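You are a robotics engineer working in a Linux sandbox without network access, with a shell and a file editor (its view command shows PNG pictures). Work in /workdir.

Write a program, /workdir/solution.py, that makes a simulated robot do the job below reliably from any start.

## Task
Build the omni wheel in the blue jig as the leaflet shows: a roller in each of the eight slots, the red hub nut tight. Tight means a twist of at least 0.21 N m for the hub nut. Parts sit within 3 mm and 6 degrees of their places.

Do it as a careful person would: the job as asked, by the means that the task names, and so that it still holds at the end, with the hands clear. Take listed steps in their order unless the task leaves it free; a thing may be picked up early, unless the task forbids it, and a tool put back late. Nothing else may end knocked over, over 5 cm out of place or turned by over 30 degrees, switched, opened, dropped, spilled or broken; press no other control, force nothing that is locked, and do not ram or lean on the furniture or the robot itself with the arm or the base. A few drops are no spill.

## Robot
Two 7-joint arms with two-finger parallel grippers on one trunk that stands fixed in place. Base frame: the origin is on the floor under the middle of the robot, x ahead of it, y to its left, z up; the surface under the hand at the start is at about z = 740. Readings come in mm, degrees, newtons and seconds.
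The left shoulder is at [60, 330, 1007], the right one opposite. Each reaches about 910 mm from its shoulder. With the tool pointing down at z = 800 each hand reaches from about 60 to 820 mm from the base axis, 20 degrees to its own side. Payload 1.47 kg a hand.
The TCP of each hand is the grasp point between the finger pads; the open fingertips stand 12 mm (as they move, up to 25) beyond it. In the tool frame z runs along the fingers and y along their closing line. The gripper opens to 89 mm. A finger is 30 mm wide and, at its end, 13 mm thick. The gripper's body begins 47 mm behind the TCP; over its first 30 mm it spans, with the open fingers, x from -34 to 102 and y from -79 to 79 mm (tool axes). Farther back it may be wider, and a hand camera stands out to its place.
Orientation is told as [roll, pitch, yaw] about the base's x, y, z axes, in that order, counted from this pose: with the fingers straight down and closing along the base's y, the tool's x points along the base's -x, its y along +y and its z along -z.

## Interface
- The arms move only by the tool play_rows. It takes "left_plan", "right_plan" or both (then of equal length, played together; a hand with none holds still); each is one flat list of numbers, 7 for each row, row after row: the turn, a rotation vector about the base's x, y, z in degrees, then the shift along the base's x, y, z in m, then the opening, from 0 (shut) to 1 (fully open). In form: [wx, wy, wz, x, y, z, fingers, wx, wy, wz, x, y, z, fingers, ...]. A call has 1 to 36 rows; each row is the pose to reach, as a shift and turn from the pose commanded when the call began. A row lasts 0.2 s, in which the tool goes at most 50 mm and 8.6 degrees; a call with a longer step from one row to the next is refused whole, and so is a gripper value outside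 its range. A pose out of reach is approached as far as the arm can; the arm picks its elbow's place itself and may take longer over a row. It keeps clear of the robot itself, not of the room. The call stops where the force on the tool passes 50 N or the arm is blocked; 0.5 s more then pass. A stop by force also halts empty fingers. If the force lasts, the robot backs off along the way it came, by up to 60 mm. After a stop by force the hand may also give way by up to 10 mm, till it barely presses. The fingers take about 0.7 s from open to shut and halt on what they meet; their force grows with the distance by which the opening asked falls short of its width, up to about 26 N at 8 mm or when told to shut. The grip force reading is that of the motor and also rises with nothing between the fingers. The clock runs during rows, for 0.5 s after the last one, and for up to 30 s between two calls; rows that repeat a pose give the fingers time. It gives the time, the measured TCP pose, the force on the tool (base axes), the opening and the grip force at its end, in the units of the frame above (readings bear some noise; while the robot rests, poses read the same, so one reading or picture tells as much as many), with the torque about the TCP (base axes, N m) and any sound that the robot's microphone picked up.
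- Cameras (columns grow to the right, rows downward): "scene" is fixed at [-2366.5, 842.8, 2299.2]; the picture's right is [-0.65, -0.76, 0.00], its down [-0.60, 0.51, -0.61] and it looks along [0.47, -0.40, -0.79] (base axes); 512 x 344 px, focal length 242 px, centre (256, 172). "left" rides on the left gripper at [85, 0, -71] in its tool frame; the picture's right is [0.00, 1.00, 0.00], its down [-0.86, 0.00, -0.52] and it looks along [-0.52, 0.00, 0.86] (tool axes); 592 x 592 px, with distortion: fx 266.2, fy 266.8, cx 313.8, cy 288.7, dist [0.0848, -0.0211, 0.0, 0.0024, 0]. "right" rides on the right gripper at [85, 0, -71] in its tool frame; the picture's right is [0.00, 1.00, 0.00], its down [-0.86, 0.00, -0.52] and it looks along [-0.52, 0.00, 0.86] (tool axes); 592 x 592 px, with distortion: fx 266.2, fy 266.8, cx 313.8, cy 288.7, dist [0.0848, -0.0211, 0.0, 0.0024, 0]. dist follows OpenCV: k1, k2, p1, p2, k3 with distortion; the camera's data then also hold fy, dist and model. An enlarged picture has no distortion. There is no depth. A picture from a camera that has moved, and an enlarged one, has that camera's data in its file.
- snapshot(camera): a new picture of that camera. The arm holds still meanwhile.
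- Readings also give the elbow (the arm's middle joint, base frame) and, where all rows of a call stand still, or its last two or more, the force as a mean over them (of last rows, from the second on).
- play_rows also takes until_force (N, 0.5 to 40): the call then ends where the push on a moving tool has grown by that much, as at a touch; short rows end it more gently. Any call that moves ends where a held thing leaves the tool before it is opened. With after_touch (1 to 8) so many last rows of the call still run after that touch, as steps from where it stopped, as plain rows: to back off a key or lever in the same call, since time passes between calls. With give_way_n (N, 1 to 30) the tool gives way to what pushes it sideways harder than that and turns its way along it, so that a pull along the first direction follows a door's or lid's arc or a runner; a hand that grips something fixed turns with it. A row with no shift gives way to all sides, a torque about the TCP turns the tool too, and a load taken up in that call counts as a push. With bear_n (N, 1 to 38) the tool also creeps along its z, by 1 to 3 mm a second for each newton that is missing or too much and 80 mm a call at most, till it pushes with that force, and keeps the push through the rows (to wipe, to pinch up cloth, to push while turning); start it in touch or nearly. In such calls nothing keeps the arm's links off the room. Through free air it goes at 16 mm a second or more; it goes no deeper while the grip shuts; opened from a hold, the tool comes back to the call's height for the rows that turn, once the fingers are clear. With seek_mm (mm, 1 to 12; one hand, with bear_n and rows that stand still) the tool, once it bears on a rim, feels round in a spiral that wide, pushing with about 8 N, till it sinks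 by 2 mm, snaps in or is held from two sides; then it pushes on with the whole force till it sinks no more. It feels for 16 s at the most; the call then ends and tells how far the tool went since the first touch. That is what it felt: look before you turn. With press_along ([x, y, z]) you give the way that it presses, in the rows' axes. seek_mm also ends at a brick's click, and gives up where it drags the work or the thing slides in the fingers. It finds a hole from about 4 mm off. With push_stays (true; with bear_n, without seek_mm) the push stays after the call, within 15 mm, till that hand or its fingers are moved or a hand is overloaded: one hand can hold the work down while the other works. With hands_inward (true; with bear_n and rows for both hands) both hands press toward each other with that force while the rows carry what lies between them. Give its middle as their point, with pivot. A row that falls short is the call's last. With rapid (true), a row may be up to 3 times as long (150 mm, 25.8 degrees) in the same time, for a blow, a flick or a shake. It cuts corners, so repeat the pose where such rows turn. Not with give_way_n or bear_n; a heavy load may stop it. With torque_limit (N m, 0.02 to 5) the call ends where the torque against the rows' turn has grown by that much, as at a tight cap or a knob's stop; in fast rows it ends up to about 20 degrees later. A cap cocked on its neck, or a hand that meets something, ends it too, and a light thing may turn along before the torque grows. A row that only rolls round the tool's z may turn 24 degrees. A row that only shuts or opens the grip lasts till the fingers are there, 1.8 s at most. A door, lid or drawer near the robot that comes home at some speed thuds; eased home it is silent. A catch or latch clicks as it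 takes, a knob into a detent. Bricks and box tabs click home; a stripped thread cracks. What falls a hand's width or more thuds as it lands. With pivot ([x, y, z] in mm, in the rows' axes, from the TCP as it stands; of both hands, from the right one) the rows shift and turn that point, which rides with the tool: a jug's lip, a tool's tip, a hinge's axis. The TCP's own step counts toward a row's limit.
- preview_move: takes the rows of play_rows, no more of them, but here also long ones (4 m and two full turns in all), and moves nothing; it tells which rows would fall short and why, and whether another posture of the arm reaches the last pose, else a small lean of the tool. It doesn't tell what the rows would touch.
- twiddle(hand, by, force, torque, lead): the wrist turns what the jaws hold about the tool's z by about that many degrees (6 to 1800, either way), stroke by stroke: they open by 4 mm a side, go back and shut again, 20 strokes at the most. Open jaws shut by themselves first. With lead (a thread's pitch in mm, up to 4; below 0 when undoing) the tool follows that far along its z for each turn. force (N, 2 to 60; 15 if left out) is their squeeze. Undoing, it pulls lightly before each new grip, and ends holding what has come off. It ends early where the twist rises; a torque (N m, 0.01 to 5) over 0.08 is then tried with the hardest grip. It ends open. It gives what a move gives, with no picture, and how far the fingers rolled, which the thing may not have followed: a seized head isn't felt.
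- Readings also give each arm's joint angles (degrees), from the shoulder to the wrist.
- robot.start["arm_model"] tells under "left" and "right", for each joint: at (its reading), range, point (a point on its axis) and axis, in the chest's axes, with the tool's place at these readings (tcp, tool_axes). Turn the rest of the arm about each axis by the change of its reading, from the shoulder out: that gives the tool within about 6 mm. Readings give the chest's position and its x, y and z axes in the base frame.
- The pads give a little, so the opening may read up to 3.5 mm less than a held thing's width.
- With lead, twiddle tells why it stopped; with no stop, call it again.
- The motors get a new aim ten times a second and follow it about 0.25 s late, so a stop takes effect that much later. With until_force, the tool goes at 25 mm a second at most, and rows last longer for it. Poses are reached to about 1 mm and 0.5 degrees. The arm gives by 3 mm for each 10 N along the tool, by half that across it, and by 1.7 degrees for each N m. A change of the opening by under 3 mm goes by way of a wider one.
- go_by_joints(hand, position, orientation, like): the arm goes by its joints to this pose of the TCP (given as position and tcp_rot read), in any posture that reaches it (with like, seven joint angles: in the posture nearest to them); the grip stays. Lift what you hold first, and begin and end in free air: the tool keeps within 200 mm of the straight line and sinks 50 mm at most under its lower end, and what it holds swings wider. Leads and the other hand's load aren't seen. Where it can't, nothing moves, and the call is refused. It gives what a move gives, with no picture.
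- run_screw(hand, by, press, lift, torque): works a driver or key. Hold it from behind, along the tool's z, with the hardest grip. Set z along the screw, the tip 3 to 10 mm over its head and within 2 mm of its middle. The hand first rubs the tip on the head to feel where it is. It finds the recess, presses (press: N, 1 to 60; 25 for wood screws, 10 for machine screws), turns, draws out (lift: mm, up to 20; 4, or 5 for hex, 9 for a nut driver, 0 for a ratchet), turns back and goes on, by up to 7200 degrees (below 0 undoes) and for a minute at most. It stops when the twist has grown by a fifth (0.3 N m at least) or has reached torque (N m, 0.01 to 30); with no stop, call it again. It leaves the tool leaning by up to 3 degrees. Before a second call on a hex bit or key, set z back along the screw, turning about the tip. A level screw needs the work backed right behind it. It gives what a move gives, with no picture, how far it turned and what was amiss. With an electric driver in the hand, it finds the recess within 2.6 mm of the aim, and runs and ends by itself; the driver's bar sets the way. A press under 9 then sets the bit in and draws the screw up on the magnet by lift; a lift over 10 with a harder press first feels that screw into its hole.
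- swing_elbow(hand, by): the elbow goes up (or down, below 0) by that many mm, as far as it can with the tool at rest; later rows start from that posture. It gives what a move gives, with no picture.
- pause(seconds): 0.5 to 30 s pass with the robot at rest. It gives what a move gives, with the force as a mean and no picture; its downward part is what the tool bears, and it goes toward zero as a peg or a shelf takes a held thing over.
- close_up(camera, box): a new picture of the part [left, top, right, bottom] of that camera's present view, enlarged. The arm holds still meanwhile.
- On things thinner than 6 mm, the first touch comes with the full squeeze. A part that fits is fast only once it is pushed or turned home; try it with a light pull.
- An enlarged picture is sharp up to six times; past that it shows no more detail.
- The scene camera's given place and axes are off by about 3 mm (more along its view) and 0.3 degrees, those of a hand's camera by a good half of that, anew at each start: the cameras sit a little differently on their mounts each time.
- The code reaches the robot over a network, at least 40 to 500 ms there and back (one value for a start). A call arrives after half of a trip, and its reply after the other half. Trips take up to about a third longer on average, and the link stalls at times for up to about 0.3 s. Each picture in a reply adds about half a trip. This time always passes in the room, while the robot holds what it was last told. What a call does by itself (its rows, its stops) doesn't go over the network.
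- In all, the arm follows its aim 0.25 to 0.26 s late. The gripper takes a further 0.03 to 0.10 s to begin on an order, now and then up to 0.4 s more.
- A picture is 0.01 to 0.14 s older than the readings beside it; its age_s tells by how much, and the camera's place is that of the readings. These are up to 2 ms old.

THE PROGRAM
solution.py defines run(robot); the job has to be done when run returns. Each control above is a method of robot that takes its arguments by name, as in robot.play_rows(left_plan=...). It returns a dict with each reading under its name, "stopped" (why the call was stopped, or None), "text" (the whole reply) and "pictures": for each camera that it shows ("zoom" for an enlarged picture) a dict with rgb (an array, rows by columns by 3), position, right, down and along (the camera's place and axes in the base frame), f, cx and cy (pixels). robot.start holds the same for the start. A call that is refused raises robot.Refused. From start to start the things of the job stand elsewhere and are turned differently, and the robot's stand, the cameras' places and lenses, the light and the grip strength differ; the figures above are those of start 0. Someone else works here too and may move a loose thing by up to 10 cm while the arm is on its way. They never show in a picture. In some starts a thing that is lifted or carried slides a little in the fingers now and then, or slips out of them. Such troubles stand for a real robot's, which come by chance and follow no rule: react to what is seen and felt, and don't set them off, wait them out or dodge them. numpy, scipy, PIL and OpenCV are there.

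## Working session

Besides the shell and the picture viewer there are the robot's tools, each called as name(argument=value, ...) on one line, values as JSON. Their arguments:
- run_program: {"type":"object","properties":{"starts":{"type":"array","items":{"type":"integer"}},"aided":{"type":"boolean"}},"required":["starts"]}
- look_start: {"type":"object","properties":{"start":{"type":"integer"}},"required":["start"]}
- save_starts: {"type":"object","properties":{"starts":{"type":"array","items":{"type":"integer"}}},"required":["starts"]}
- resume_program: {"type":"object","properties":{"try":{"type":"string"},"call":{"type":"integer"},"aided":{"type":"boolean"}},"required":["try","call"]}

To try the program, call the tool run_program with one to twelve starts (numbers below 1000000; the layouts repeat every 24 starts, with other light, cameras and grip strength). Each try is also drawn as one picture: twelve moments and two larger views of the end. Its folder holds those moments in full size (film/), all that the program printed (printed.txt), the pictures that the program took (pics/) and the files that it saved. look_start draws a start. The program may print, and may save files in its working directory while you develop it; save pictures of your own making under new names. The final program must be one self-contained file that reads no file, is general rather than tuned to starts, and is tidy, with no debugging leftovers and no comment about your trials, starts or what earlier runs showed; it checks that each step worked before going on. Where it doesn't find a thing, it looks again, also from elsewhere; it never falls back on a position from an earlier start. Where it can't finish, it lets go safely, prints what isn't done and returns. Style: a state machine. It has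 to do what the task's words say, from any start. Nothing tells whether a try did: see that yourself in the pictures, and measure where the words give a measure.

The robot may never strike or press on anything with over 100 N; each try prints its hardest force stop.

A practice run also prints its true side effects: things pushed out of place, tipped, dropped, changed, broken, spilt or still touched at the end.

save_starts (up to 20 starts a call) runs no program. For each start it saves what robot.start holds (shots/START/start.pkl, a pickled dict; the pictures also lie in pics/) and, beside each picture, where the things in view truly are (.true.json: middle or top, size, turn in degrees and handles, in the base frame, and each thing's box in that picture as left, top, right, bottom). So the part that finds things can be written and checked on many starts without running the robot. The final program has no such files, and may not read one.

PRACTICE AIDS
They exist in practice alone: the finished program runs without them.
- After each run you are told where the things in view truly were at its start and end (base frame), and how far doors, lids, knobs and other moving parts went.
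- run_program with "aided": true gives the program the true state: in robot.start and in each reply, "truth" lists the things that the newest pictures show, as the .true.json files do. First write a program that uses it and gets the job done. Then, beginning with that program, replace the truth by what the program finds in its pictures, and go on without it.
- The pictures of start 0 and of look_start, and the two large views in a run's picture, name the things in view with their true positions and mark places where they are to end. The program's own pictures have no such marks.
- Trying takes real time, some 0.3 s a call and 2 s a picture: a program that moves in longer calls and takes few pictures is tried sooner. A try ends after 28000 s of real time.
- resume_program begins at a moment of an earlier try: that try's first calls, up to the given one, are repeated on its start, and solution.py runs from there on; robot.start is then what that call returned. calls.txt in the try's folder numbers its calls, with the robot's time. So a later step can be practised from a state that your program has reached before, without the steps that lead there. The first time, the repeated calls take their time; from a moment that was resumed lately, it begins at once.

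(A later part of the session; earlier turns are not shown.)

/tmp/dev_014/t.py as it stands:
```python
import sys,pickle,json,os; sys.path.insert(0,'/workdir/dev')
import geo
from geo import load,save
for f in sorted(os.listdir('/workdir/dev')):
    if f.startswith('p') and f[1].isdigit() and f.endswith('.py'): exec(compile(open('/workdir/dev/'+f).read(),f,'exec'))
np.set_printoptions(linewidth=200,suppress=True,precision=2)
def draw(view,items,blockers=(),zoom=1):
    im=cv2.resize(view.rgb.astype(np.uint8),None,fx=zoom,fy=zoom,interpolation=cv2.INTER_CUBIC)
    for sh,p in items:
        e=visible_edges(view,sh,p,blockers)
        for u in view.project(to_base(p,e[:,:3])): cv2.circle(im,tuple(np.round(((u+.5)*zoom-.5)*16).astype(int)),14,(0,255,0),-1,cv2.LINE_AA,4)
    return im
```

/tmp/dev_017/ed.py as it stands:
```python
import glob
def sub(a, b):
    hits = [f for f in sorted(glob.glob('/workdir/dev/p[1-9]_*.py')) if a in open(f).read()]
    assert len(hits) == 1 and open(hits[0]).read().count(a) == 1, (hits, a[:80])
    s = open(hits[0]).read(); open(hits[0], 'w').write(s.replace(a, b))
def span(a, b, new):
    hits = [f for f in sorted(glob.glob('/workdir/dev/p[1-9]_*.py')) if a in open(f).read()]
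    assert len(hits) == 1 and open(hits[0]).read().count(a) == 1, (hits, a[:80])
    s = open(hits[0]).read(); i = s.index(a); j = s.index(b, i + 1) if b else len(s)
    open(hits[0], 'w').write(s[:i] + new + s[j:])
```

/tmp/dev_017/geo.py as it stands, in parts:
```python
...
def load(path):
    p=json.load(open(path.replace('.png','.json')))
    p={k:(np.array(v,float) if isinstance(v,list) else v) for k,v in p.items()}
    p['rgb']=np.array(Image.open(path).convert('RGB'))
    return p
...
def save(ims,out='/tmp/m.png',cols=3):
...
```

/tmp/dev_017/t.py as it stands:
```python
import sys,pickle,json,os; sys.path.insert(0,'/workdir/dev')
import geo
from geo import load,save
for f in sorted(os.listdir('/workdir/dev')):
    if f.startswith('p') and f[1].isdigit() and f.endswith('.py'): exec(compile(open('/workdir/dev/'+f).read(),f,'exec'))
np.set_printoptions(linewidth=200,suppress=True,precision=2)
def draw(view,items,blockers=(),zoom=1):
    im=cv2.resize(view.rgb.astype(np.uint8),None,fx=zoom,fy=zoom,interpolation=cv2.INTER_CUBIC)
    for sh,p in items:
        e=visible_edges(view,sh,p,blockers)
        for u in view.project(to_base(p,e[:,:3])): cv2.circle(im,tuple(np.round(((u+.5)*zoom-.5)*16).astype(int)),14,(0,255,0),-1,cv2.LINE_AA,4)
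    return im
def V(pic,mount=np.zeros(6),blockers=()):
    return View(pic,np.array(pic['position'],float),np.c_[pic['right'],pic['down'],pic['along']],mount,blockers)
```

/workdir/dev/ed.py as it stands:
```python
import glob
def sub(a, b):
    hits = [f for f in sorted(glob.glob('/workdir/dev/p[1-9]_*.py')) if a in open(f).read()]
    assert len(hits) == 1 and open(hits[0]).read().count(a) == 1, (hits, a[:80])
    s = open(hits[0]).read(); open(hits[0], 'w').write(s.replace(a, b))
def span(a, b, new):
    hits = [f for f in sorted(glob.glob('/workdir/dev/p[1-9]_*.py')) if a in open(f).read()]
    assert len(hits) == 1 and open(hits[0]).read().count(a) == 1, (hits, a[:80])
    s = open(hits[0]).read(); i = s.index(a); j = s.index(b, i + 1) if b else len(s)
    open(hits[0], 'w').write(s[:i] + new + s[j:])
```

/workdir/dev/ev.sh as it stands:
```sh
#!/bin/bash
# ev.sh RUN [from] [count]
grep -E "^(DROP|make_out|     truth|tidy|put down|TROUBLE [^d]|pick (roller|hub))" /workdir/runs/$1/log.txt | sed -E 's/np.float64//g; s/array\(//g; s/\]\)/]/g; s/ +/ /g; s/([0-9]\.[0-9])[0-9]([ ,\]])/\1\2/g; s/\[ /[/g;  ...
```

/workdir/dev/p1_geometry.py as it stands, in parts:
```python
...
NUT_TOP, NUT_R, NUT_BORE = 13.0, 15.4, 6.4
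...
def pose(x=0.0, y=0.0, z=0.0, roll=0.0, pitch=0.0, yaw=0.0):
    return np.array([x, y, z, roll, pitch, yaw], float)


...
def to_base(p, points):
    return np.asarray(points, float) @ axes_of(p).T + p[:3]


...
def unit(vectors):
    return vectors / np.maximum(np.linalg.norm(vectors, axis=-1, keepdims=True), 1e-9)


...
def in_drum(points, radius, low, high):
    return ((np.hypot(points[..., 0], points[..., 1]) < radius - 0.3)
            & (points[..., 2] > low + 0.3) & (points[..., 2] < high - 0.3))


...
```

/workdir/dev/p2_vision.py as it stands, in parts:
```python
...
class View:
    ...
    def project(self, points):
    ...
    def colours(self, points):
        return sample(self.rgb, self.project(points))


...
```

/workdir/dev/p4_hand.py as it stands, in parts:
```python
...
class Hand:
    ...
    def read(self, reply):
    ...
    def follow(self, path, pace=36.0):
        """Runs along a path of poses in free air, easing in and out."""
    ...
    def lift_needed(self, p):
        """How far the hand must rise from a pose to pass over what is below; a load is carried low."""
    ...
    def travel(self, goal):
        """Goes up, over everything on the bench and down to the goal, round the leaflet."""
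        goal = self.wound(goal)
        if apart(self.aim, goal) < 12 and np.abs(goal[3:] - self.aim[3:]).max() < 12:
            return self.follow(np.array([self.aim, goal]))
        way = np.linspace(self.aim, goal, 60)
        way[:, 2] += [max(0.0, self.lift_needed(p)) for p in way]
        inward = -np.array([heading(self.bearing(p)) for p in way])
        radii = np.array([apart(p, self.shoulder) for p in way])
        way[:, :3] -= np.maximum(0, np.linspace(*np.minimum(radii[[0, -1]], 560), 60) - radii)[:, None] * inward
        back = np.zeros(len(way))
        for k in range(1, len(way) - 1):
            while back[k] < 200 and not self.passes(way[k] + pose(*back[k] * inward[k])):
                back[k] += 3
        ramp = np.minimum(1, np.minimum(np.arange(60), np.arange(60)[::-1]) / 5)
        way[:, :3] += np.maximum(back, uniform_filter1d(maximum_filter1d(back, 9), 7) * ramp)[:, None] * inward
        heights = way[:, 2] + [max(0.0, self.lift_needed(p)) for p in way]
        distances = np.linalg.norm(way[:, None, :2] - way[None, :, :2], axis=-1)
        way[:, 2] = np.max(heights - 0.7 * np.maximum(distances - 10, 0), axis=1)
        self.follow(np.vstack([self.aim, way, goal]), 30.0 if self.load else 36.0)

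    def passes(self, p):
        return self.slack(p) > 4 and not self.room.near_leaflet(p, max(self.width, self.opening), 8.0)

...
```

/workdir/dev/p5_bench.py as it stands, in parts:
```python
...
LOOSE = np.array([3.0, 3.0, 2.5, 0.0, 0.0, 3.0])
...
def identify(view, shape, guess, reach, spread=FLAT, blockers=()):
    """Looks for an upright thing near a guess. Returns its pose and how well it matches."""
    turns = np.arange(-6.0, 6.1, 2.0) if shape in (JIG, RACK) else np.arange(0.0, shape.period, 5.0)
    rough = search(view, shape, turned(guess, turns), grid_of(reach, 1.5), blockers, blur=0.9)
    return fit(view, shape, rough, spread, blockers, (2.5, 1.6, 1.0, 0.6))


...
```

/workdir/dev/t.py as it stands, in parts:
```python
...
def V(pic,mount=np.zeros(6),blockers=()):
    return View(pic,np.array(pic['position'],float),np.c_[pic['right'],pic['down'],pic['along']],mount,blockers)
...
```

run_program(starts=[1,4,9,10], aided=true)

```text
start 1: the program ran to its end; ended at 1188 s after 427 calls; force stops 0; side effects: none; picture: runs/019_start1/film.png
truly, at the start (base frame, mm): lower spoke plate middle [592.0, 6.0, 766.0], turned -51.0 degrees; upper spoke plate middle [632.0, 226.0, 748.0], turned 103.0 degrees; wheel roller middle [586.0, -275.0, 761.0], turned -17.0 degrees; wheel roller middle [573.0, -317.0, 761.0], turned -17.0 degrees; wheel roller middle [560.0, -359.0, 761.0], turned -17.0 degrees; wheel roller middle [547.0, -401.0, 761.0], turned -17.0 degrees; wheel roller middle [709.0, -280.0, 761.0], turned -11.0 degrees; wheel roller middle [700.0, -323.0, 761.0], turned -11.0 degrees; wheel roller middle [692.0, -366.0, 761.0], turned -11.0 degrees; wheel roller middle [683.0, -409.0, 761.0], turned -11.0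 degrees; hub nut middle [740.0, 43.0, 746.0], turned 1.0 degrees; roller rack middle [566.0, -338.0, 751.0], turned -107.0 degrees; roller rack middle [696.0, -345.0, 751.0], turned -101.0 degrees
truly, at the end (base frame, mm): lower spoke plate middle [680.0, -100.0, 789.0], turned 90.0 degrees; upper spoke plate middle [681.0, -100.0, 794.0], turned 87.0 degrees; wheel roller middle [560.0, -359.0, 761.0], turned -17.0 degrees; wheel roller middle [547.0, -401.0, 761.0], turned -17.0 degrees; hub nut middle [763.0, 33.0, 756.0], turned -150.0 degrees; ball dish middle [770.0, 820.0, 749.0], turned -90.0 degrees; roller rack middle [566.0, -338.0, 751.0], turned -107.0 degrees
START_NUT: dropped
TIDY: the hub nut lies where the fingers cannot take it
TIDY: the fingers did not close on the hub nut
TIDY: the fingers did not close on the hub nut
TIDY: the hub nut lies where the fingers cannot take it
TIDY: the hub nut is not where it was
TIDY: the fingers did not close on the hub nut
TIDY: the fingers did not close on the hub nut
TIDY: the fingers did not close on the hub nut
TIDY: the fingers did not close on the hub nut
TIDY: the fingers did not close on the hub nut
TIDY: the hub nut lies where the fingers cannot take it
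TIDY: the hub nut lies where the fingers cannot take it
TIDY: the fingers met something on the way to the hub nut
TIDY: the hub nut lies where the fingers cannot take it
Not done: 8 of the rollers, the hub nut, tightening the nut

start 4: the program ran to its end; ended at 1046 s after 374 calls; force stops 0; side effects: none; picture: runs/019_start4/film.png
truly, at the start (base frame, mm): lower spoke plate middle [552.0, -59.0, 766.0], turned 93.0 degrees; upper spoke plate middle [617.0, 130.0, 748.0], turned 41.0 degrees; wheel roller middle [651.0, -170.0, 761.0], turned 0.0 degrees; wheel roller middle [651.0, -214.0, 761.0], turned 0.0 degrees; wheel roller middle [650.0, -258.0, 761.0], turned 0.0 degrees; wheel roller middle [650.0, -302.0, 761.0], turned 0.0 degrees; wheel roller middle [744.0, -98.0, 761.0], turned -4.0 degrees; wheel roller middle [741.0, -142.0, 761.0], turned -4.0 degrees; wheel roller middle [738.0, -186.0, 761.0], turned -4.0 degrees; wheel roller middle [735.0, -230.0, 761.0], turned -4.0 degrees; roller rack middle [650.0, -237.0, 751.0], turned -90.0 degrees
truly, at the end (base frame, mm): lower spoke plate middle [680.0, -1.0, 789.0], turned 0.0 degrees; upper spoke plate middle [681.0, 0.0, 794.0], turned 45.0 degrees; hub nut middle [680.0, 19.0, 808.0], turned 172.0 degrees
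START_NUT: dropped
START_NUT: dropped
TIDY: the fingers did not close on the hub nut
TIDY: the hub nut lies where the fingers cannot take it
TIDY: the hub nut is not where it was
TIDY: the hub nut lies where the fingers cannot take it
TIDY: the fingers did not close on the hub nut
TIDY: the hub nut is not where it was
TIDY: the hub nut lies where the fingers cannot take it
TIDY: the hub nut is not where it was
TIDY: the fingers did not close on the hub nut
TIDY: the hub nut lies where the fingers cannot take it
TIDY: the hub nut lies where the fingers cannot take it
TIDY: the hub nut lies where the fingers cannot take it
TIDY: the hub nut lies where the fingers cannot take it
Not done: 8 of the rollers, the hub nut, tightening the nut

start 9: the program ran to its end; ended at 1088 s after 381 calls; force stops 0; side effects: none; picture: runs/019_start9/film.png
truly, at the start (base frame, mm): lower spoke plate middle [764.0, 253.0, 766.0], turned 4.0 degrees; upper spoke plate middle [560.0, 98.0, 748.0], turned -49.0 degrees; wheel roller middle [583.0, -134.0, 761.0], turned 16.0 degrees; wheel roller middle [595.0, -176.0, 761.0], turned 16.0 degrees; wheel roller middle [607.0, -219.0, 761.0], turned 16.0 degrees; wheel roller middle [619.0, -261.0, 761.0], turned 16.0 degrees; wheel roller middle [797.0, -86.0, 761.0], turned -30.0 degrees; wheel roller middle [775.0, -124.0, 761.0], turned -30.0 degrees; wheel roller middle [753.0, -162.0, 761.0], turned -30.0 degrees; wheel roller middle [731.0, -201.0, 761.0], turned -30.0 degrees; hub nut middle [706.0, 151.0, 746.0], turned -154.0 degrees; roller rack middle [601.0, -198.0, 751.0], turned -74.0 degrees; orange ball middle [693.0, 402.0, 765.0], turned 179.0 degrees; ball dish middle [693.0, 402.0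, 749.0], turned -86.0 degrees
truly, at the end (base frame, mm): lower spoke plate middle [680.0, 50.0, 789.0], turned -2.0 degrees; upper spoke plate middle [680.0, 50.0, 794.0], turned -92.0 degrees; wheel roller middle [583.0, -134.0, 761.0], turned 16.0 degrees; wheel roller middle [595.0, -176.0, 761.0], turned 16.0 degrees; wheel roller middle [607.0, -219.0, 761.0], turned 16.0 degrees; wheel roller middle [797.0, -86.0, 761.0], turned -30.0 degrees; wheel roller middle [775.0, -124.0, 761.0], turned -30.0 degrees; wheel roller middle [753.0, -162.0, 761.0], turned -30.0 degrees; wheel roller middle [731.0, -201.0, 761.0], turned -30.0 degrees; hub nut middle [680.0, 50.0, 808.0], turned -78.0 degrees; orange ball middle [693.0, 402.0, 765.0], turned 179.0 degrees; ball dish middle [693.0, 402.0, 749.0], turned -86.0 degrees
START_NUT: dropped
START_NUT: dropped
TAKE_NUT: the hub nut is not where it was
TAKE_NUT: the hub nut is not where it was
TAKE_NUT: the hub nut is not where it was
TAKE_NUT: the hub nut is not where it was
TAKE_NUT: the hub nut is not where it was
TAKE_NUT: the hub nut is not where it was
TAKE_NUT: the hub nut is not where it was
TAKE_NUT: the hub nut is not where it was
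TAKE_NUT: the hub nut is not where it was
START_NUT: dropped
START_NUT: dropped
START_NUT: dropped
Not done: 8 of the rollers

start 10: the program ran to its end; ended at 604 s after 261 calls; force stops 0; side effects: none; picture: runs/019_start10/film.png
truly, at the start (base frame, mm): lower spoke plate middle [562.0, -58.0, 766.0], turned 156.0 degrees; upper spoke plate middle [716.0, -6.0, 748.0], turned 72.0 degrees; wheel roller middle [638.0, -289.0, 761.0], turned -26.0 degrees; wheel roller middle [620.0, -329.0, 761.0], turned -26.0 degrees; wheel roller middle [601.0, -369.0, 761.0], turned -26.0 degrees; wheel roller middle [582.0, -408.0, 761.0], turned -26.0 degrees; wheel roller middle [797.0, -339.0, 761.0], turned -28.0 degrees; wheel roller middle [776.0, -378.0, 761.0], turned -28.0 degrees; wheel roller middle [755.0, -416.0, 761.0], turned -28.0 degrees; wheel roller middle [734.0, -455.0, 761.0], turned -28.0 degrees; hub nut middle [738.0, 123.0, 746.0], turned -120.0 degrees; roller rack middle [610.0, -349.0, 751.0], turned -116.0 degrees
truly, at the end (base frame, mm): lower spoke plate middle [680.0, -151.0, 789.0], turned 180.0 degrees; upper spoke plate middle [681.0, -151.0, 794.0], turned 45.0 degrees; wheel roller middle [601.0, -369.0, 761.0], turned -26.0 degrees; wheel roller middle [582.0, -408.0, 761.0], turned -26.0 degrees; hub nut middle [673.0, -132.0, 808.0], turned 68.0 degrees; ball dish middle [770.0, 770.0, 749.0], turned -90.0 degrees; roller rack middle [610.0, -349.0, 751.0], turned -116.0 degrees
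START_NUT: dropped
START_NUT: dropped
TIDY: the hub nut is not where it was
TIDY: the hub nut lies where the fingers cannot take it
TIDY: the hub nut is not where it was
SURVEY: the right arm did not get through: it fell short
SURVEY: the right arm did not get through: it fell short
SURVEY: the right arm did not get through: it fell short
SURVEY: the right arm did not get through: it fell short
SURVEY: the right arm did not get through: it fell short
SURVEY: the right arm did not get through: it fell short
SURVEY: the right arm did not get through: it fell short
SURVEY: the right arm did not get through: it fell short
TIDY: the hub nut lies where the fingers cannot take it
TIDY: the hub nut lies where the fingers cannot take it
Not done: 8 of the rollers, the hub nut, tightening the nut
```

```bash
cd /workdir; for s in 1 4; do echo == $s; dev/ev.sh 019_start$s 1 24; done; for s in 9 10; do echo == $s; dev/ev.sh 019_start$s 1 17; done; cat > /tmp/b.py <<'E'
import glob,cv2,numpy as np
ims=[]
for s,n in ((1,4),(4,4),(9,4),(10,4)):
    fs=sorted(glob.glob(f'/workdir/runs/019_start{s}/k*_made.jpg')+glob.glob(f'/workdir/runs/019_start{s}/k*_pick.jpg'))[3:]
    fs=fs[{1:0,4:1,9:1,10:1}[s]:][:n]
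    for f in fs:
        im=cv2.resize(cv2.imread(f),(380,380)); cv2.putText(im,f[22:],(5,20),0,0.6,(255,0,0),2); ims.append(im)
while len(ims)%4: ims.append(ims[0]*0)
cv2.imwrite('/tmp/m.png',np.vstack([np.hstack(ims[i:i+4]) for i in range(0,len(ims),4)]))
E
python /tmp/b.py
```

```text
== 1
tidy hub nut [737.67 44.06 740. 0. 0. 0.96] ('left' [740.4  43.96 767.57 0.  -9.  -2.15])
pick hub nut [737.67 44.06 740. 0. 0. 0.96] [740.29 43.34 740. -0. 0. 1.1 ] 0.94
put down [660.4 23.72 740.31 -0.22 -0.15 153.14]
pick hub nut [660.16 23.63 740. -0. 0. 3.27] [660.28 24.02 740.22 0. 0. 3.03] 0.93
DROP hub nut 4 10 [672.74 -52.13 814.76 -0.04 -0.08 19.41]
make_out hub nut [679.32 -93.77] [([687.46 -64.76 785.72 54.92 -77.58 -56.47] 0.72)
tidy hub nut [687.45 -65.06 785.72 61.54 -74.94 -63.23] None
TROUBLE the hub nut lies where the fingers cannot take it
make_out hub nut [638.4 -146.19] [([634.74 -134.99 766.79 11.25 -79.35 -11.68] 0.91)
tidy hub nut [634.74 -112.56 766.19 50.72 -73.36 -52.18] ('right' [608.02 -117.88 781.  0.  36.  194.74])
pick hub nut [634.74 -112.56 766.19 50.72 -73.36 -52.18] [632.61 -112.65 766.53 66.1 -76.01 -66.91] 0.92
TROUBLE the fingers did not close on the hub nut
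make_out hub nut [628.41 -111.6 ] [([638.42 -79.72 805.97 45.63 -79.98 -46.41] 0.94)
tidy hub nut [638.56 -79.73 807.13 58.14 -76.68 -59.17] ('right' [615.82 -83.96 820.88 0.  36.  194.67])
pick hub nut [638.56 -79.73 807.13 58.14 -76.68 -59.17] [638.05 -79.13 806.49 58.56 -76.71 -59.36] 0.88
TROUBLE the fingers did not close on the hub nut
make_out hub nut [637.98 -77.02] [([633.79 -67.99 763.06 25.83 -78.93 -26.48] 0.93)
tidy hub nut [634.09 -89.82 765.27 -24.84 -79. 25. ] None
TROUBLE the hub nut lies where the fingers cannot take it
make_out hub nut [598.96 -130.56] [([630.09 -109.66 767.3  99.  -77.14 -99.1 ] 0.94)
tidy hub nut [630.09 -109.66 767.3 99. -77.14 -99.1 ] ('right' [604.96 -114.51 778.28 0.  36.  194.68])
pick hub nut [630.09 -109.66 767.3 99. -77.14 -99.1 ] [630.66 -109.67 766.61 113.68 -76.21 -111.68] 0.1
TROUBLE the hub nut is not where it was
make_out hub nut [628.43 -107.97] [([633.63 -70.99 764.92 56.89 -76.5  -57.94] 0.95)
== 4
pick hub nut [705.43 433.72 740. -0. 0. 6.92] [706.79 431.4 740.17 -0. 0. 6.3 ] 0.95
DROP hub nut 10 20 [690.77 167.62 799.04 -0.13 -0.2 -9.75]
pick hub nut [710.56 137.41 740. 0. 0. 21.87] [709.48 136.89 739.35 -0. -0. 21.93] 0.73
DROP hub nut 7 11 [682.21 5.57 824.96 -0.21 -0.25 19.88]
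make_out hub nut [675.11 28.88] [([649.39 43.83 766.82 -75.59 12.09 2.92] 0.97)
 truth [680.0 19.0 808.0] 172.0 129 [790.0 827.0]
tidy hub nut [649.39 43.83 766.82 -75.59 12.09 2.92] ('left' [644.25 69.61 780.82 0.  36.  104.84])
pick hub nut [649.39 43.83 766.82 -75.59 12.09 2.92] [648.49 46.46 768.84 -82.31 12.37 2.46] 0.51
TROUBLE the fingers did not close on the hub nut
make_out hub nut [684.56 13.39] [([709.68 12.77 792.  -136.48 -87.52 135.75] 0.53)
 truth [680.0 19.0 808.0] 172.0 129 [790.0 827.0]
tidy hub nut [709.68 12.77 792. -136.48 -87.52 135.75] None
TROUBLE the hub nut lies where the fingers cannot take it
make_out hub nut [683.57 10.55] [([709.6  11.59 796.03 -124.19 -87.3  122.74] 0.63)
 truth [680.0 19.0 808.0] 172.0 129 [790.0 827.0]
tidy hub nut [709.6 11.59 796.03 -124.19 -87.3 122.74] ('left' [705.31 12.28 819.89 0.  9.  193.58])
pick hub nut [709.6 11.59 796.03 -124.19 -87.3 122.74] [709.74 12.58 795.46 -175.32 -86.08 175.23] 0.18
TROUBLE the hub nut is not where it was
make_out hub nut [665.54 24.48] [([669.83 31.89 808.22 -74.85 3.22 0.57] 0.92)
 truth [680.0 19.0 808.0] 172.0 129 [790.0 827.0]
tidy hub nut [673.09 46.58 753.82 -74.82 -5.14 -1.75] None
TROUBLE the hub nut lies where the fingers cannot take it
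make_out hub nut [628.66 80.34] [([632.93 46.65 764.65 -62.91 -75.36 63.51] 0.92)
tidy hub nut [632.93 46.65 764.65 -62.91 -75.36 63.51] ('left' [610.23 51.07 778.36 0.  36.  524.84])
== 9
pick hub nut [708.17 150.7 740. 0. 0. 26.28] [706.1 151.43 740.17 0. 0. 26.4 ] 0.94
DROP hub nut 2 9 [698.82 122.37 799.38 -0.08 0.01 30.24]
pick hub nut [710.44 144.76 740. 0. 0. 25.37] [708.17 143.4 740.17 0. 0. 25.38] 0.94
DROP hub nut 3 10 [697. 105.48 810.01 -0.09 -0.03 39.49]
pick hub nut [704.39 130.44 740. 0. 0. 0.35] [702.33 127. 739.68 -0. 0. 0.04] 0.41
TROUBLE the hub nut is not where it was
pick hub nut [704.75 130.56 740. 0. 0. 0.34] [702.38 127.05 739.66 -0. 0. 29.38] 0.41
TROUBLE the hub nut is not where it was
pick hub nut [704.05 129.87 740. 0. 0. 0.27] [702.31 127.32 739.64 -0. 0. 29.32] 0.44
TROUBLE the hub nut is not where it was
pick hub nut [704.73 129.86 740. 0. 0. 0.38] [702.11 127.35 739.68 -0. 0. 0.08] 0.41
TROUBLE the hub nut is not where it was
pick hub nut [704.46 130.07 740. 0. 0. 0.23] [702.47 127.32 739.64 -0. 0. 29.45] 0.44
TROUBLE the hub nut is not where it was
pick hub nut [704.48 129.92 740. 0. 0. 0.22] [702.29 127.46 739.66 -0. 0. 29.37] 0.43
TROUBLE the hub nut is not where it was
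pick hub nut [704.36 130.18 740. 0. 0. 0.17] [702.39 127.19 739.65 -0. 0. 0.07] 0.41
== 10
tidy hub nut [741.95 122.02 740. -0. 0. 0.25] ('left' [741.95 122.02 766.88 0.  0.  168.13])
pick hub nut [741.95 122.02 740. -0. 0. 0.25] [737.81 123.1 740.18 -0. 0. 0.07] 0.94
put down [637.2 59.61 740.01 0.2 -0.17 -2.84]
pick hub nut [636.12 59.7 740. 0. 0. 27.2 ] [636.48 59.81 740.16 0. 0. 27.5 ] 0.93
DROP hub nut 7 13 [670.71 -101.87 814.36 -0.05 0.04 48.71]
pick hub nut [651.04 -59.97 740. 0. 0. 10.07] [650.81 -57.43 739.27 0. -0. 10.34] 0.63
DROP hub nut 8 13 [677.47 -140.21 824.45 -0.04 0.05 -38.85]
make_out hub nut [665.3 -134.39] [([650.52 -122.71 803.9  10.1  -71.07 -10.8 ] 0.83)
 truth [673.0 -132.0 808.0] 68.0 132 [788.0 828.0]
tidy hub nut [650.52 -122.71 803.9 10.1 -71.07 -10.8 ] ('right' [624.22 -122.65 818.39 0.  36.  179.87])
pick hub nut [650.52 -122.71 803.9 10.1 -71.07 -10.8 ] [649.61 -121.16 806.16 11.35 -68.7 -11.33] 0.15
TROUBLE the hub nut is not where it was
make_out hub nut [675.3 -143.22] [([637.17 -138.69 773.23 -106.44 48.41 -56.08] 0.58)
 truth [673.0 -132.0 808.0] 68.0 132 [788.0 828.0]
tidy hub nut [703.15 -128.36 768.06 92.38 -64.42 -73.44] None
TROUBLE the hub nut lies where the fingers cannot take it
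make_out hub nut [678.41 -123.88] [([637.85 -142.79 774.12 -115.99 48.54 -65.27] 0.0)
```

View /tmp/m.png

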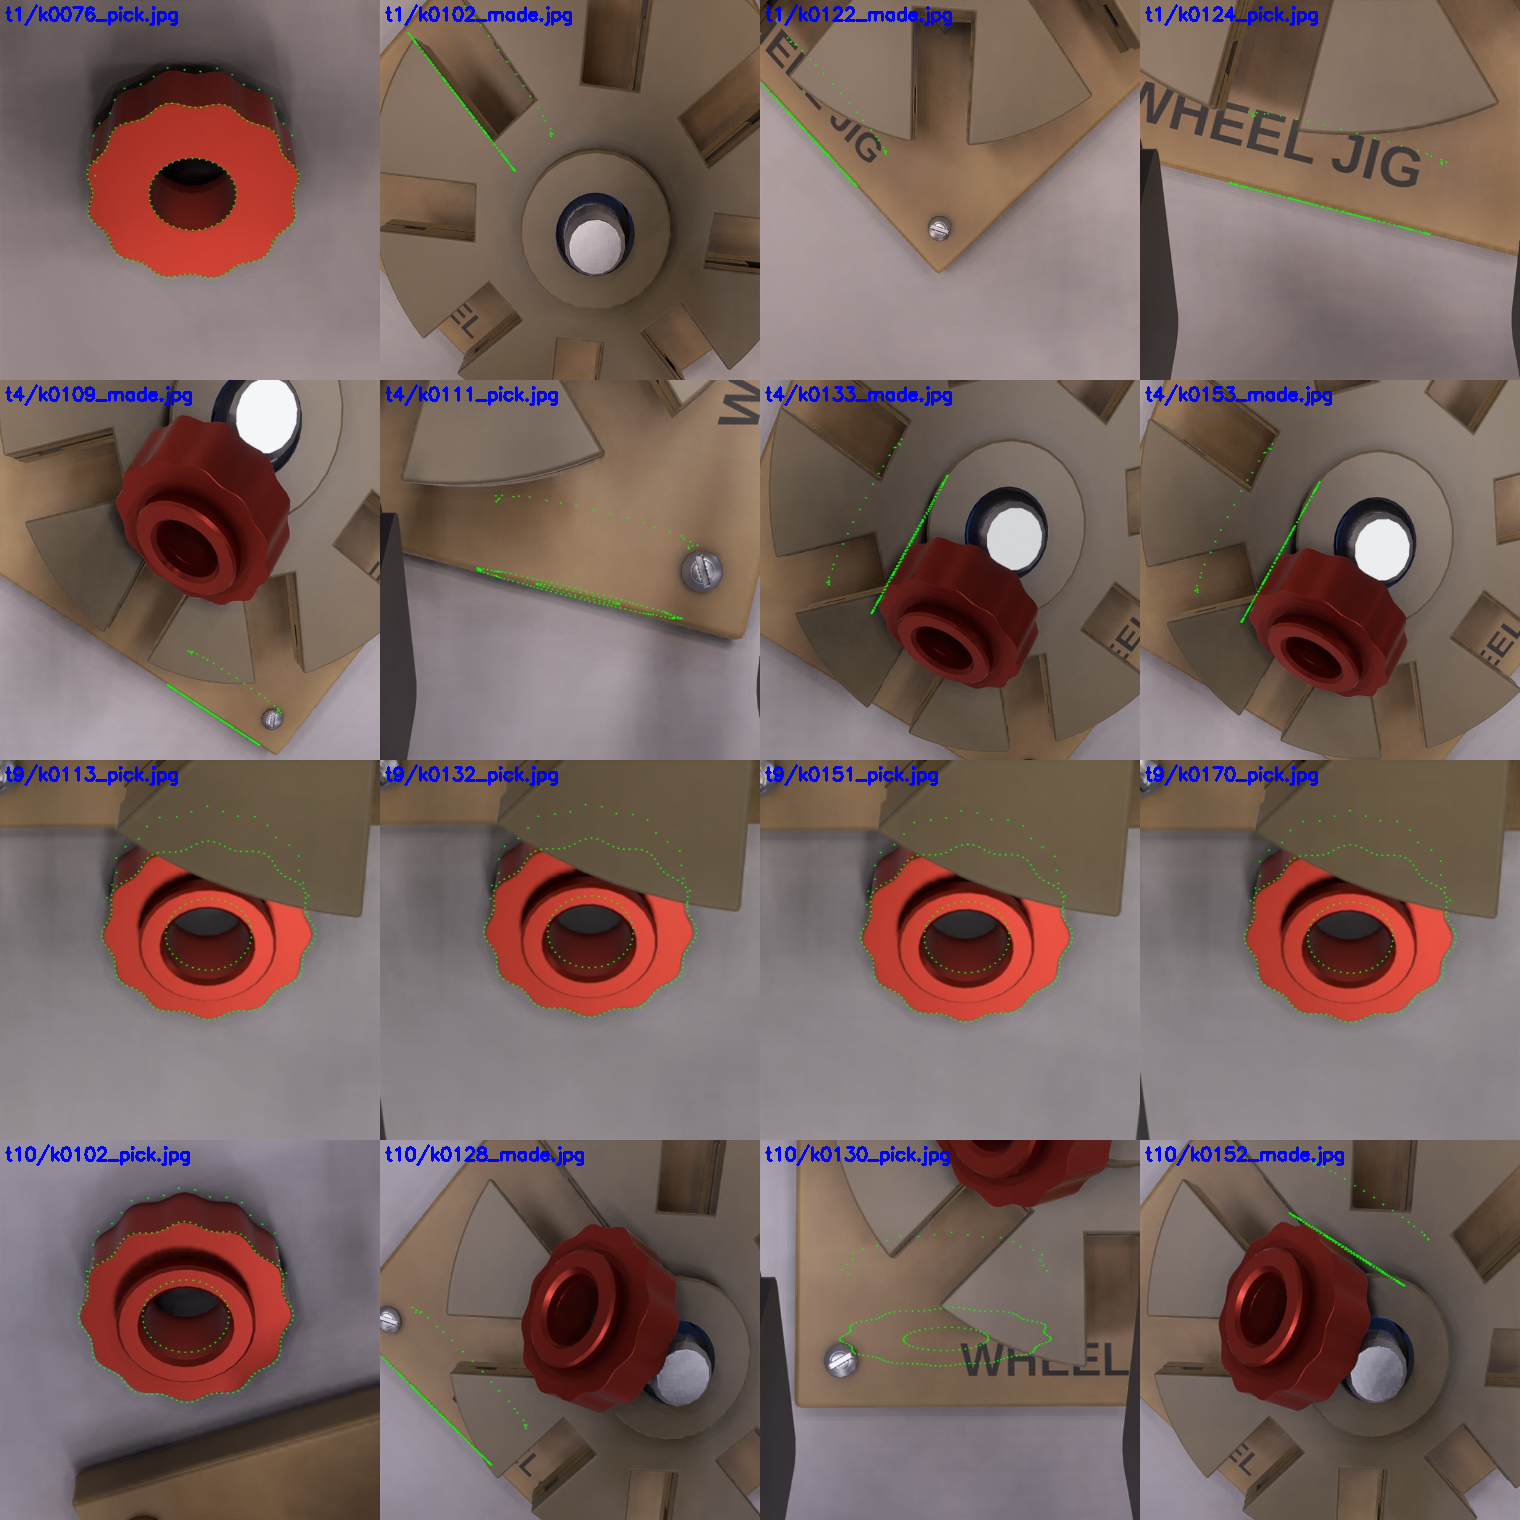

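```bash
cd /workdir; grep -B7 -m1 "TROUBLE the right arm" runs/019_start10/log.txt | cut -c1-230;  grep -B2 "TROUBLE the right arm" runs/019_start10/log.txt | grep "#" | tail -3| cut -c1-230; dev/ev.sh 019_start9 24 12; ls runs/019_start10/pics | grep -E "^(09[5-9]|10[0-5])"; cat > /tmp/b.py <<'E'
exec(open('/workdir/dev/t.py').read())
import glob
f=sorted(glob.glob('/workdir/runs/019_start10/pics/102*.png'))[0]
pic=load(f); v=V(pic)
class N2(Nut):
    def __init__(s,par): s.par=par
    def edges(s,eye):
        t=np.radians(np.arange(0,360,3.)); r=NUT_R+0.55*np.cos(12*t)
        rim=np.c_[r*np.cos(t),r*np.sin(t),0*t]; rim=np.c_[rim,unit(np.roll(rim,-1,0)-np.roll(rim,1,0))]
        return np.vstack([rim+pose(z=s.par[0]),rim])
    def contains(s,p): return in_drum(p,NUT_R-.5,0,s.par[0])
for h in (10,11,12,13):
    print(h,identify(v,N2([h]),pose(650.8,-57.4,740),7.0,LOOSE))
p,_=identify(v,N2([11]),pose(650.8,-57.4,740),7.0,LOOSE)
ims=[]
for z in (11,13,14,15):
    c=to_base(p,[0,0,z]); t=(np.arange(600)+.5)/15-20
    im=v.colours(c+t[None,:,None]*np.array([1,0,0])+t[:,None,None]*np.array([0,1,0])).astype(np.uint8).copy()
    for r in (6.4,8,10,11): cv2.circle(im,(300,300),int(r*15),(0,255,0),1,cv2.LINE_AA)
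    cv2.putText(im,str(z),(5,20),0,0.7,(0,0,255),2); ims.append(im)
from PIL import Image
Image.fromarray(np.vstack([np.hstack(ims[:2]),np.hstack(ims[2:])])).save('/tmp/m.png')
print(v.eye)
E
python /tmp/b.py
```

```text
pick hub nut [ 649.1  -138.38  810.77 -112.19   40.05  -59.88] [ 649.26 -136.65  812.17 -110.59   42.29  -60.13] 0.16
TROUBLE the hub nut is not where it was
STATE RECOVER 175
  #177 429.9 r [ 652.1 -135.5  873.3   -0.4  -18.  -150.3] err [0. 0. 0. 0. 0. 0.] F [ 1.1 -0.1  0.3] T [0.02, -0.04, 0.01] w 47.7 J [27, 58, -20, 43, 13, 97]  
  #178 431.6 r [ 652.1 -135.5  873.3   -0.4  -18.  -150.3] err [0. 0. 0. 0. 0. 0.] F [-0.1 -0.5 -1.3] T [-0.05, -0.01, -0.02] w 47.7 J [27, 58, -20, 43, 13, 97]  
STATE SURVEY 178
  #180 435.9 r [ 540. -170. 1080.    0.  -10.  -10.] err [ 111.7   34.7 -157.9    0.    -7.9 -140.4] F [-0.3 -0.2 -0.4] T [0.01, -0.02, -0.01] w 88.6 J [22, 64, -16, 23, 10, 110]  ['right hand out of reach, approached as far as th
TROUBLE the right arm did not get through: it fell short
  #205 473.9 r [ 540. -170. 1080.    0.  -10.  -10.] err [ 103.4   31.5 -128.6   -0.1   -8.  -140.3] F [ 0.5 -0.2 -0.6] T [0.02, -0.02, 0.02] w 88.6 J [22, 61, -14, 23, 8, 113]  ['right hand out of reach, approached as far as the 
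  #210 481.4 r [ 540. -170. 1080.    0.  -10.  -10.] err [ 101.9   31.  -123.3   -0.1   -8.  -140.3] F [ 0.  -0.6  0.1] T [-0.01, 0.0, 0.01] w 88.6 J [22, 61, -14, 22, 8, 113]  ['right hand out of reach, approached as far as the a
  #215 488.6 r [ 540. -170. 1080.    0.  -10.  -10.] err [ 100.4   30.9 -119.7   -0.1   -8.  -140.3] F [ 0.3 -0.6  0. ] T [-0.02, 0.05, 0.03] w 88.6 J [22, 61, -13, 22, 8, 114]  ['right hand out of reach, approached as far as the 
DROP hub nut 3 13 [696.75 108.08 809.2 -0.04 -0.04 44.78]
pick hub nut [698.53 157.94 740. 0. 0. -0.5 ] [697.67 156.59 739.32 -0. -0. -0.5 ] 0.65
DROP hub nut 4 9 [684.81 74.07 823.05 -0.15 0.04 -0.15]
pick hub nut [696.39 178.84 740. 0. -0. 21.01] [696.15 177.32 740.16 0. -0. 21.17] 0.93
DROP hub nut 3 10 [689.61 121.41 799.44 -0.13 0.04 29.29]
pick hub nut [683.19 131.23 740. -0. -0. 25.33] [682.78 130.1 740.08 0. -0. 25.02] 0.81
095_left.json
095_left.png
096_zoom.json
096_zoom.png
100_zoom.json
100_zoom.pngTraceback (most recent call last):
  File "/tmp/b.py", line 3, in <module>
    f=sorted(glob.glob('/workdir/runs/019_start10/pics/102*.png'))[0]
      ~~~~~~~~~~~~~~~~~~~~~~~~~~~~~~~~~~~~~~~~~~~~~~~~~~~~~~~~~~~~^^^
IndexError: list index out of range
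```

```bash
cd /workdir; python - <<'E'
import sys; sys.path.insert(0,'dev')
from ed import *
sub('''        way = np.linspace(self.aim, goal, 60)
        way[:, 2] += [max(0.0, self.lift_needed(p)) for p in way]
''','''        way = self.over_things(np.linspace(self.aim, goal, 60))
''')
span('''        heights = way[:, 2] + [max(0.0, self.lift_needed(p)) for p in way]''','''    def passes(''','''        self.follow(np.vstack([self.aim, self.over_things(way), goal]), 30.0 if self.load else 36.0)

    def over_things(self, way):
        """A way that is raised where need be, with ramps before and after."""
        heights = way[:, 2] + [self.lift_needed(p) for p in way]
        distances = np.linalg.norm(way[:, None, :2] - way[None, :, :2], axis=-1)
        ramps = np.max(heights - 0.7 * np.maximum(distances - 10, 0), axis=1)
        return np.c_[way[:, :2], np.maximum(way[:, 2], ramps), way[:, 3:]]

''')
E
sed -i 's#pics/102\*.png#pics/100_zoom.png#' /tmp/b.py; python /tmp/b.py
```

```text
10 (array([650.8, -57.4, 740. ,   0. ,  -0. ,   0. ]), 0.0)
11 (array([650.8, -57.4, 740. ,   0. ,  -0. ,   0. ]), 0.0)
12 (array([650.8, -57.4, 740. ,   0. ,  -0. ,   0. ]), 0.0)
13 (array([650.8, -57.4, 740. ,   0. ,  -0. ,   0. ]), 0.0)
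[716.3  29.4 882.1]
```

```bash
cd /workdir; ls runs/019_start10/pics | grep png | sed -n 20,40p | tr '\n' ' '; grep -n "^ *10[0-3]" runs/019_start10/calls.txt | cut -c1-100; grep -n "^ *9[0-9]" runs/019_start10/calls.txt | cut -c1-60
```

```text
040_zoom.png 043_zoom.png 051_zoom.png 056_zoom.png 062_zoom.png 065_zoom.png 072_zoom.png 078_zoom.png 082_zoom.png 088_zoom.png 095_left.png 096_zoom.png 100_zoom.png 116_left.png 117_right.png 118_zoom.png 119_zoom.png 120_zoom.png 121_zoom.png 126_zoom.png 129_zoom.png 100:100 239.3 s close_up
101:101 242.9 s play_rows
102:102 243.1 s close_up
103:103 245.2 s play_rows
90:90 214.0 s go_by_joints
91:91 214.2 s snapshot
92:92 214.5 s snapshot
93:93 219.2 s close_up
94:94 220.1 s close_up
95:95 222.8 s close_up
96:96 223.6 s close_up
97:97 229.7 s play_rows
98:98 234.5 s play_rows
99:99 239.1 s play_rows
```

```bash
cd /workdir; python - <<'E'
s=open('/tmp/b.py').read()
s=s.replace("f=sorted(glob.glob('/workdir/runs/019_start10/pics/100_zoom.png'))[0]","""fs=[f for f in sorted(glob.glob('/workdir/runs/019_start10/pics/1[0-3]*_zoom.png')) if np.abs(V(load(f)).project([650.8,-57.4,750])-300).max()<80]
print(fs); f=min(fs,key=lambda f:load(f)['position'][2])""")
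open('/tmp/b.py','w').write(s)
E
python /tmp/b.py
```

```text
['/workdir/runs/019_start10/pics/119_zoom.png', '/workdir/runs/019_start10/pics/129_zoom.png']
10 (array([650.93, -59.22, 740.83,  -0.  ,  -0.  ,  10.48]), 0.9598354697227478)
11 (array([650.8 , -59.54, 739.4 ,  -0.  ,   0.  ,  10.54]), 0.8214113116264343)
12 (array([650.87, -59.34, 738.65,  -0.  ,   0.  ,  10.51]), 0.7499520778656006)
13 (array([650.91, -59.23, 737.81,  -0.  ,  -0.  ,  10.52]), 0.7780846953392029)
[680.3  19.8 882.1]
```

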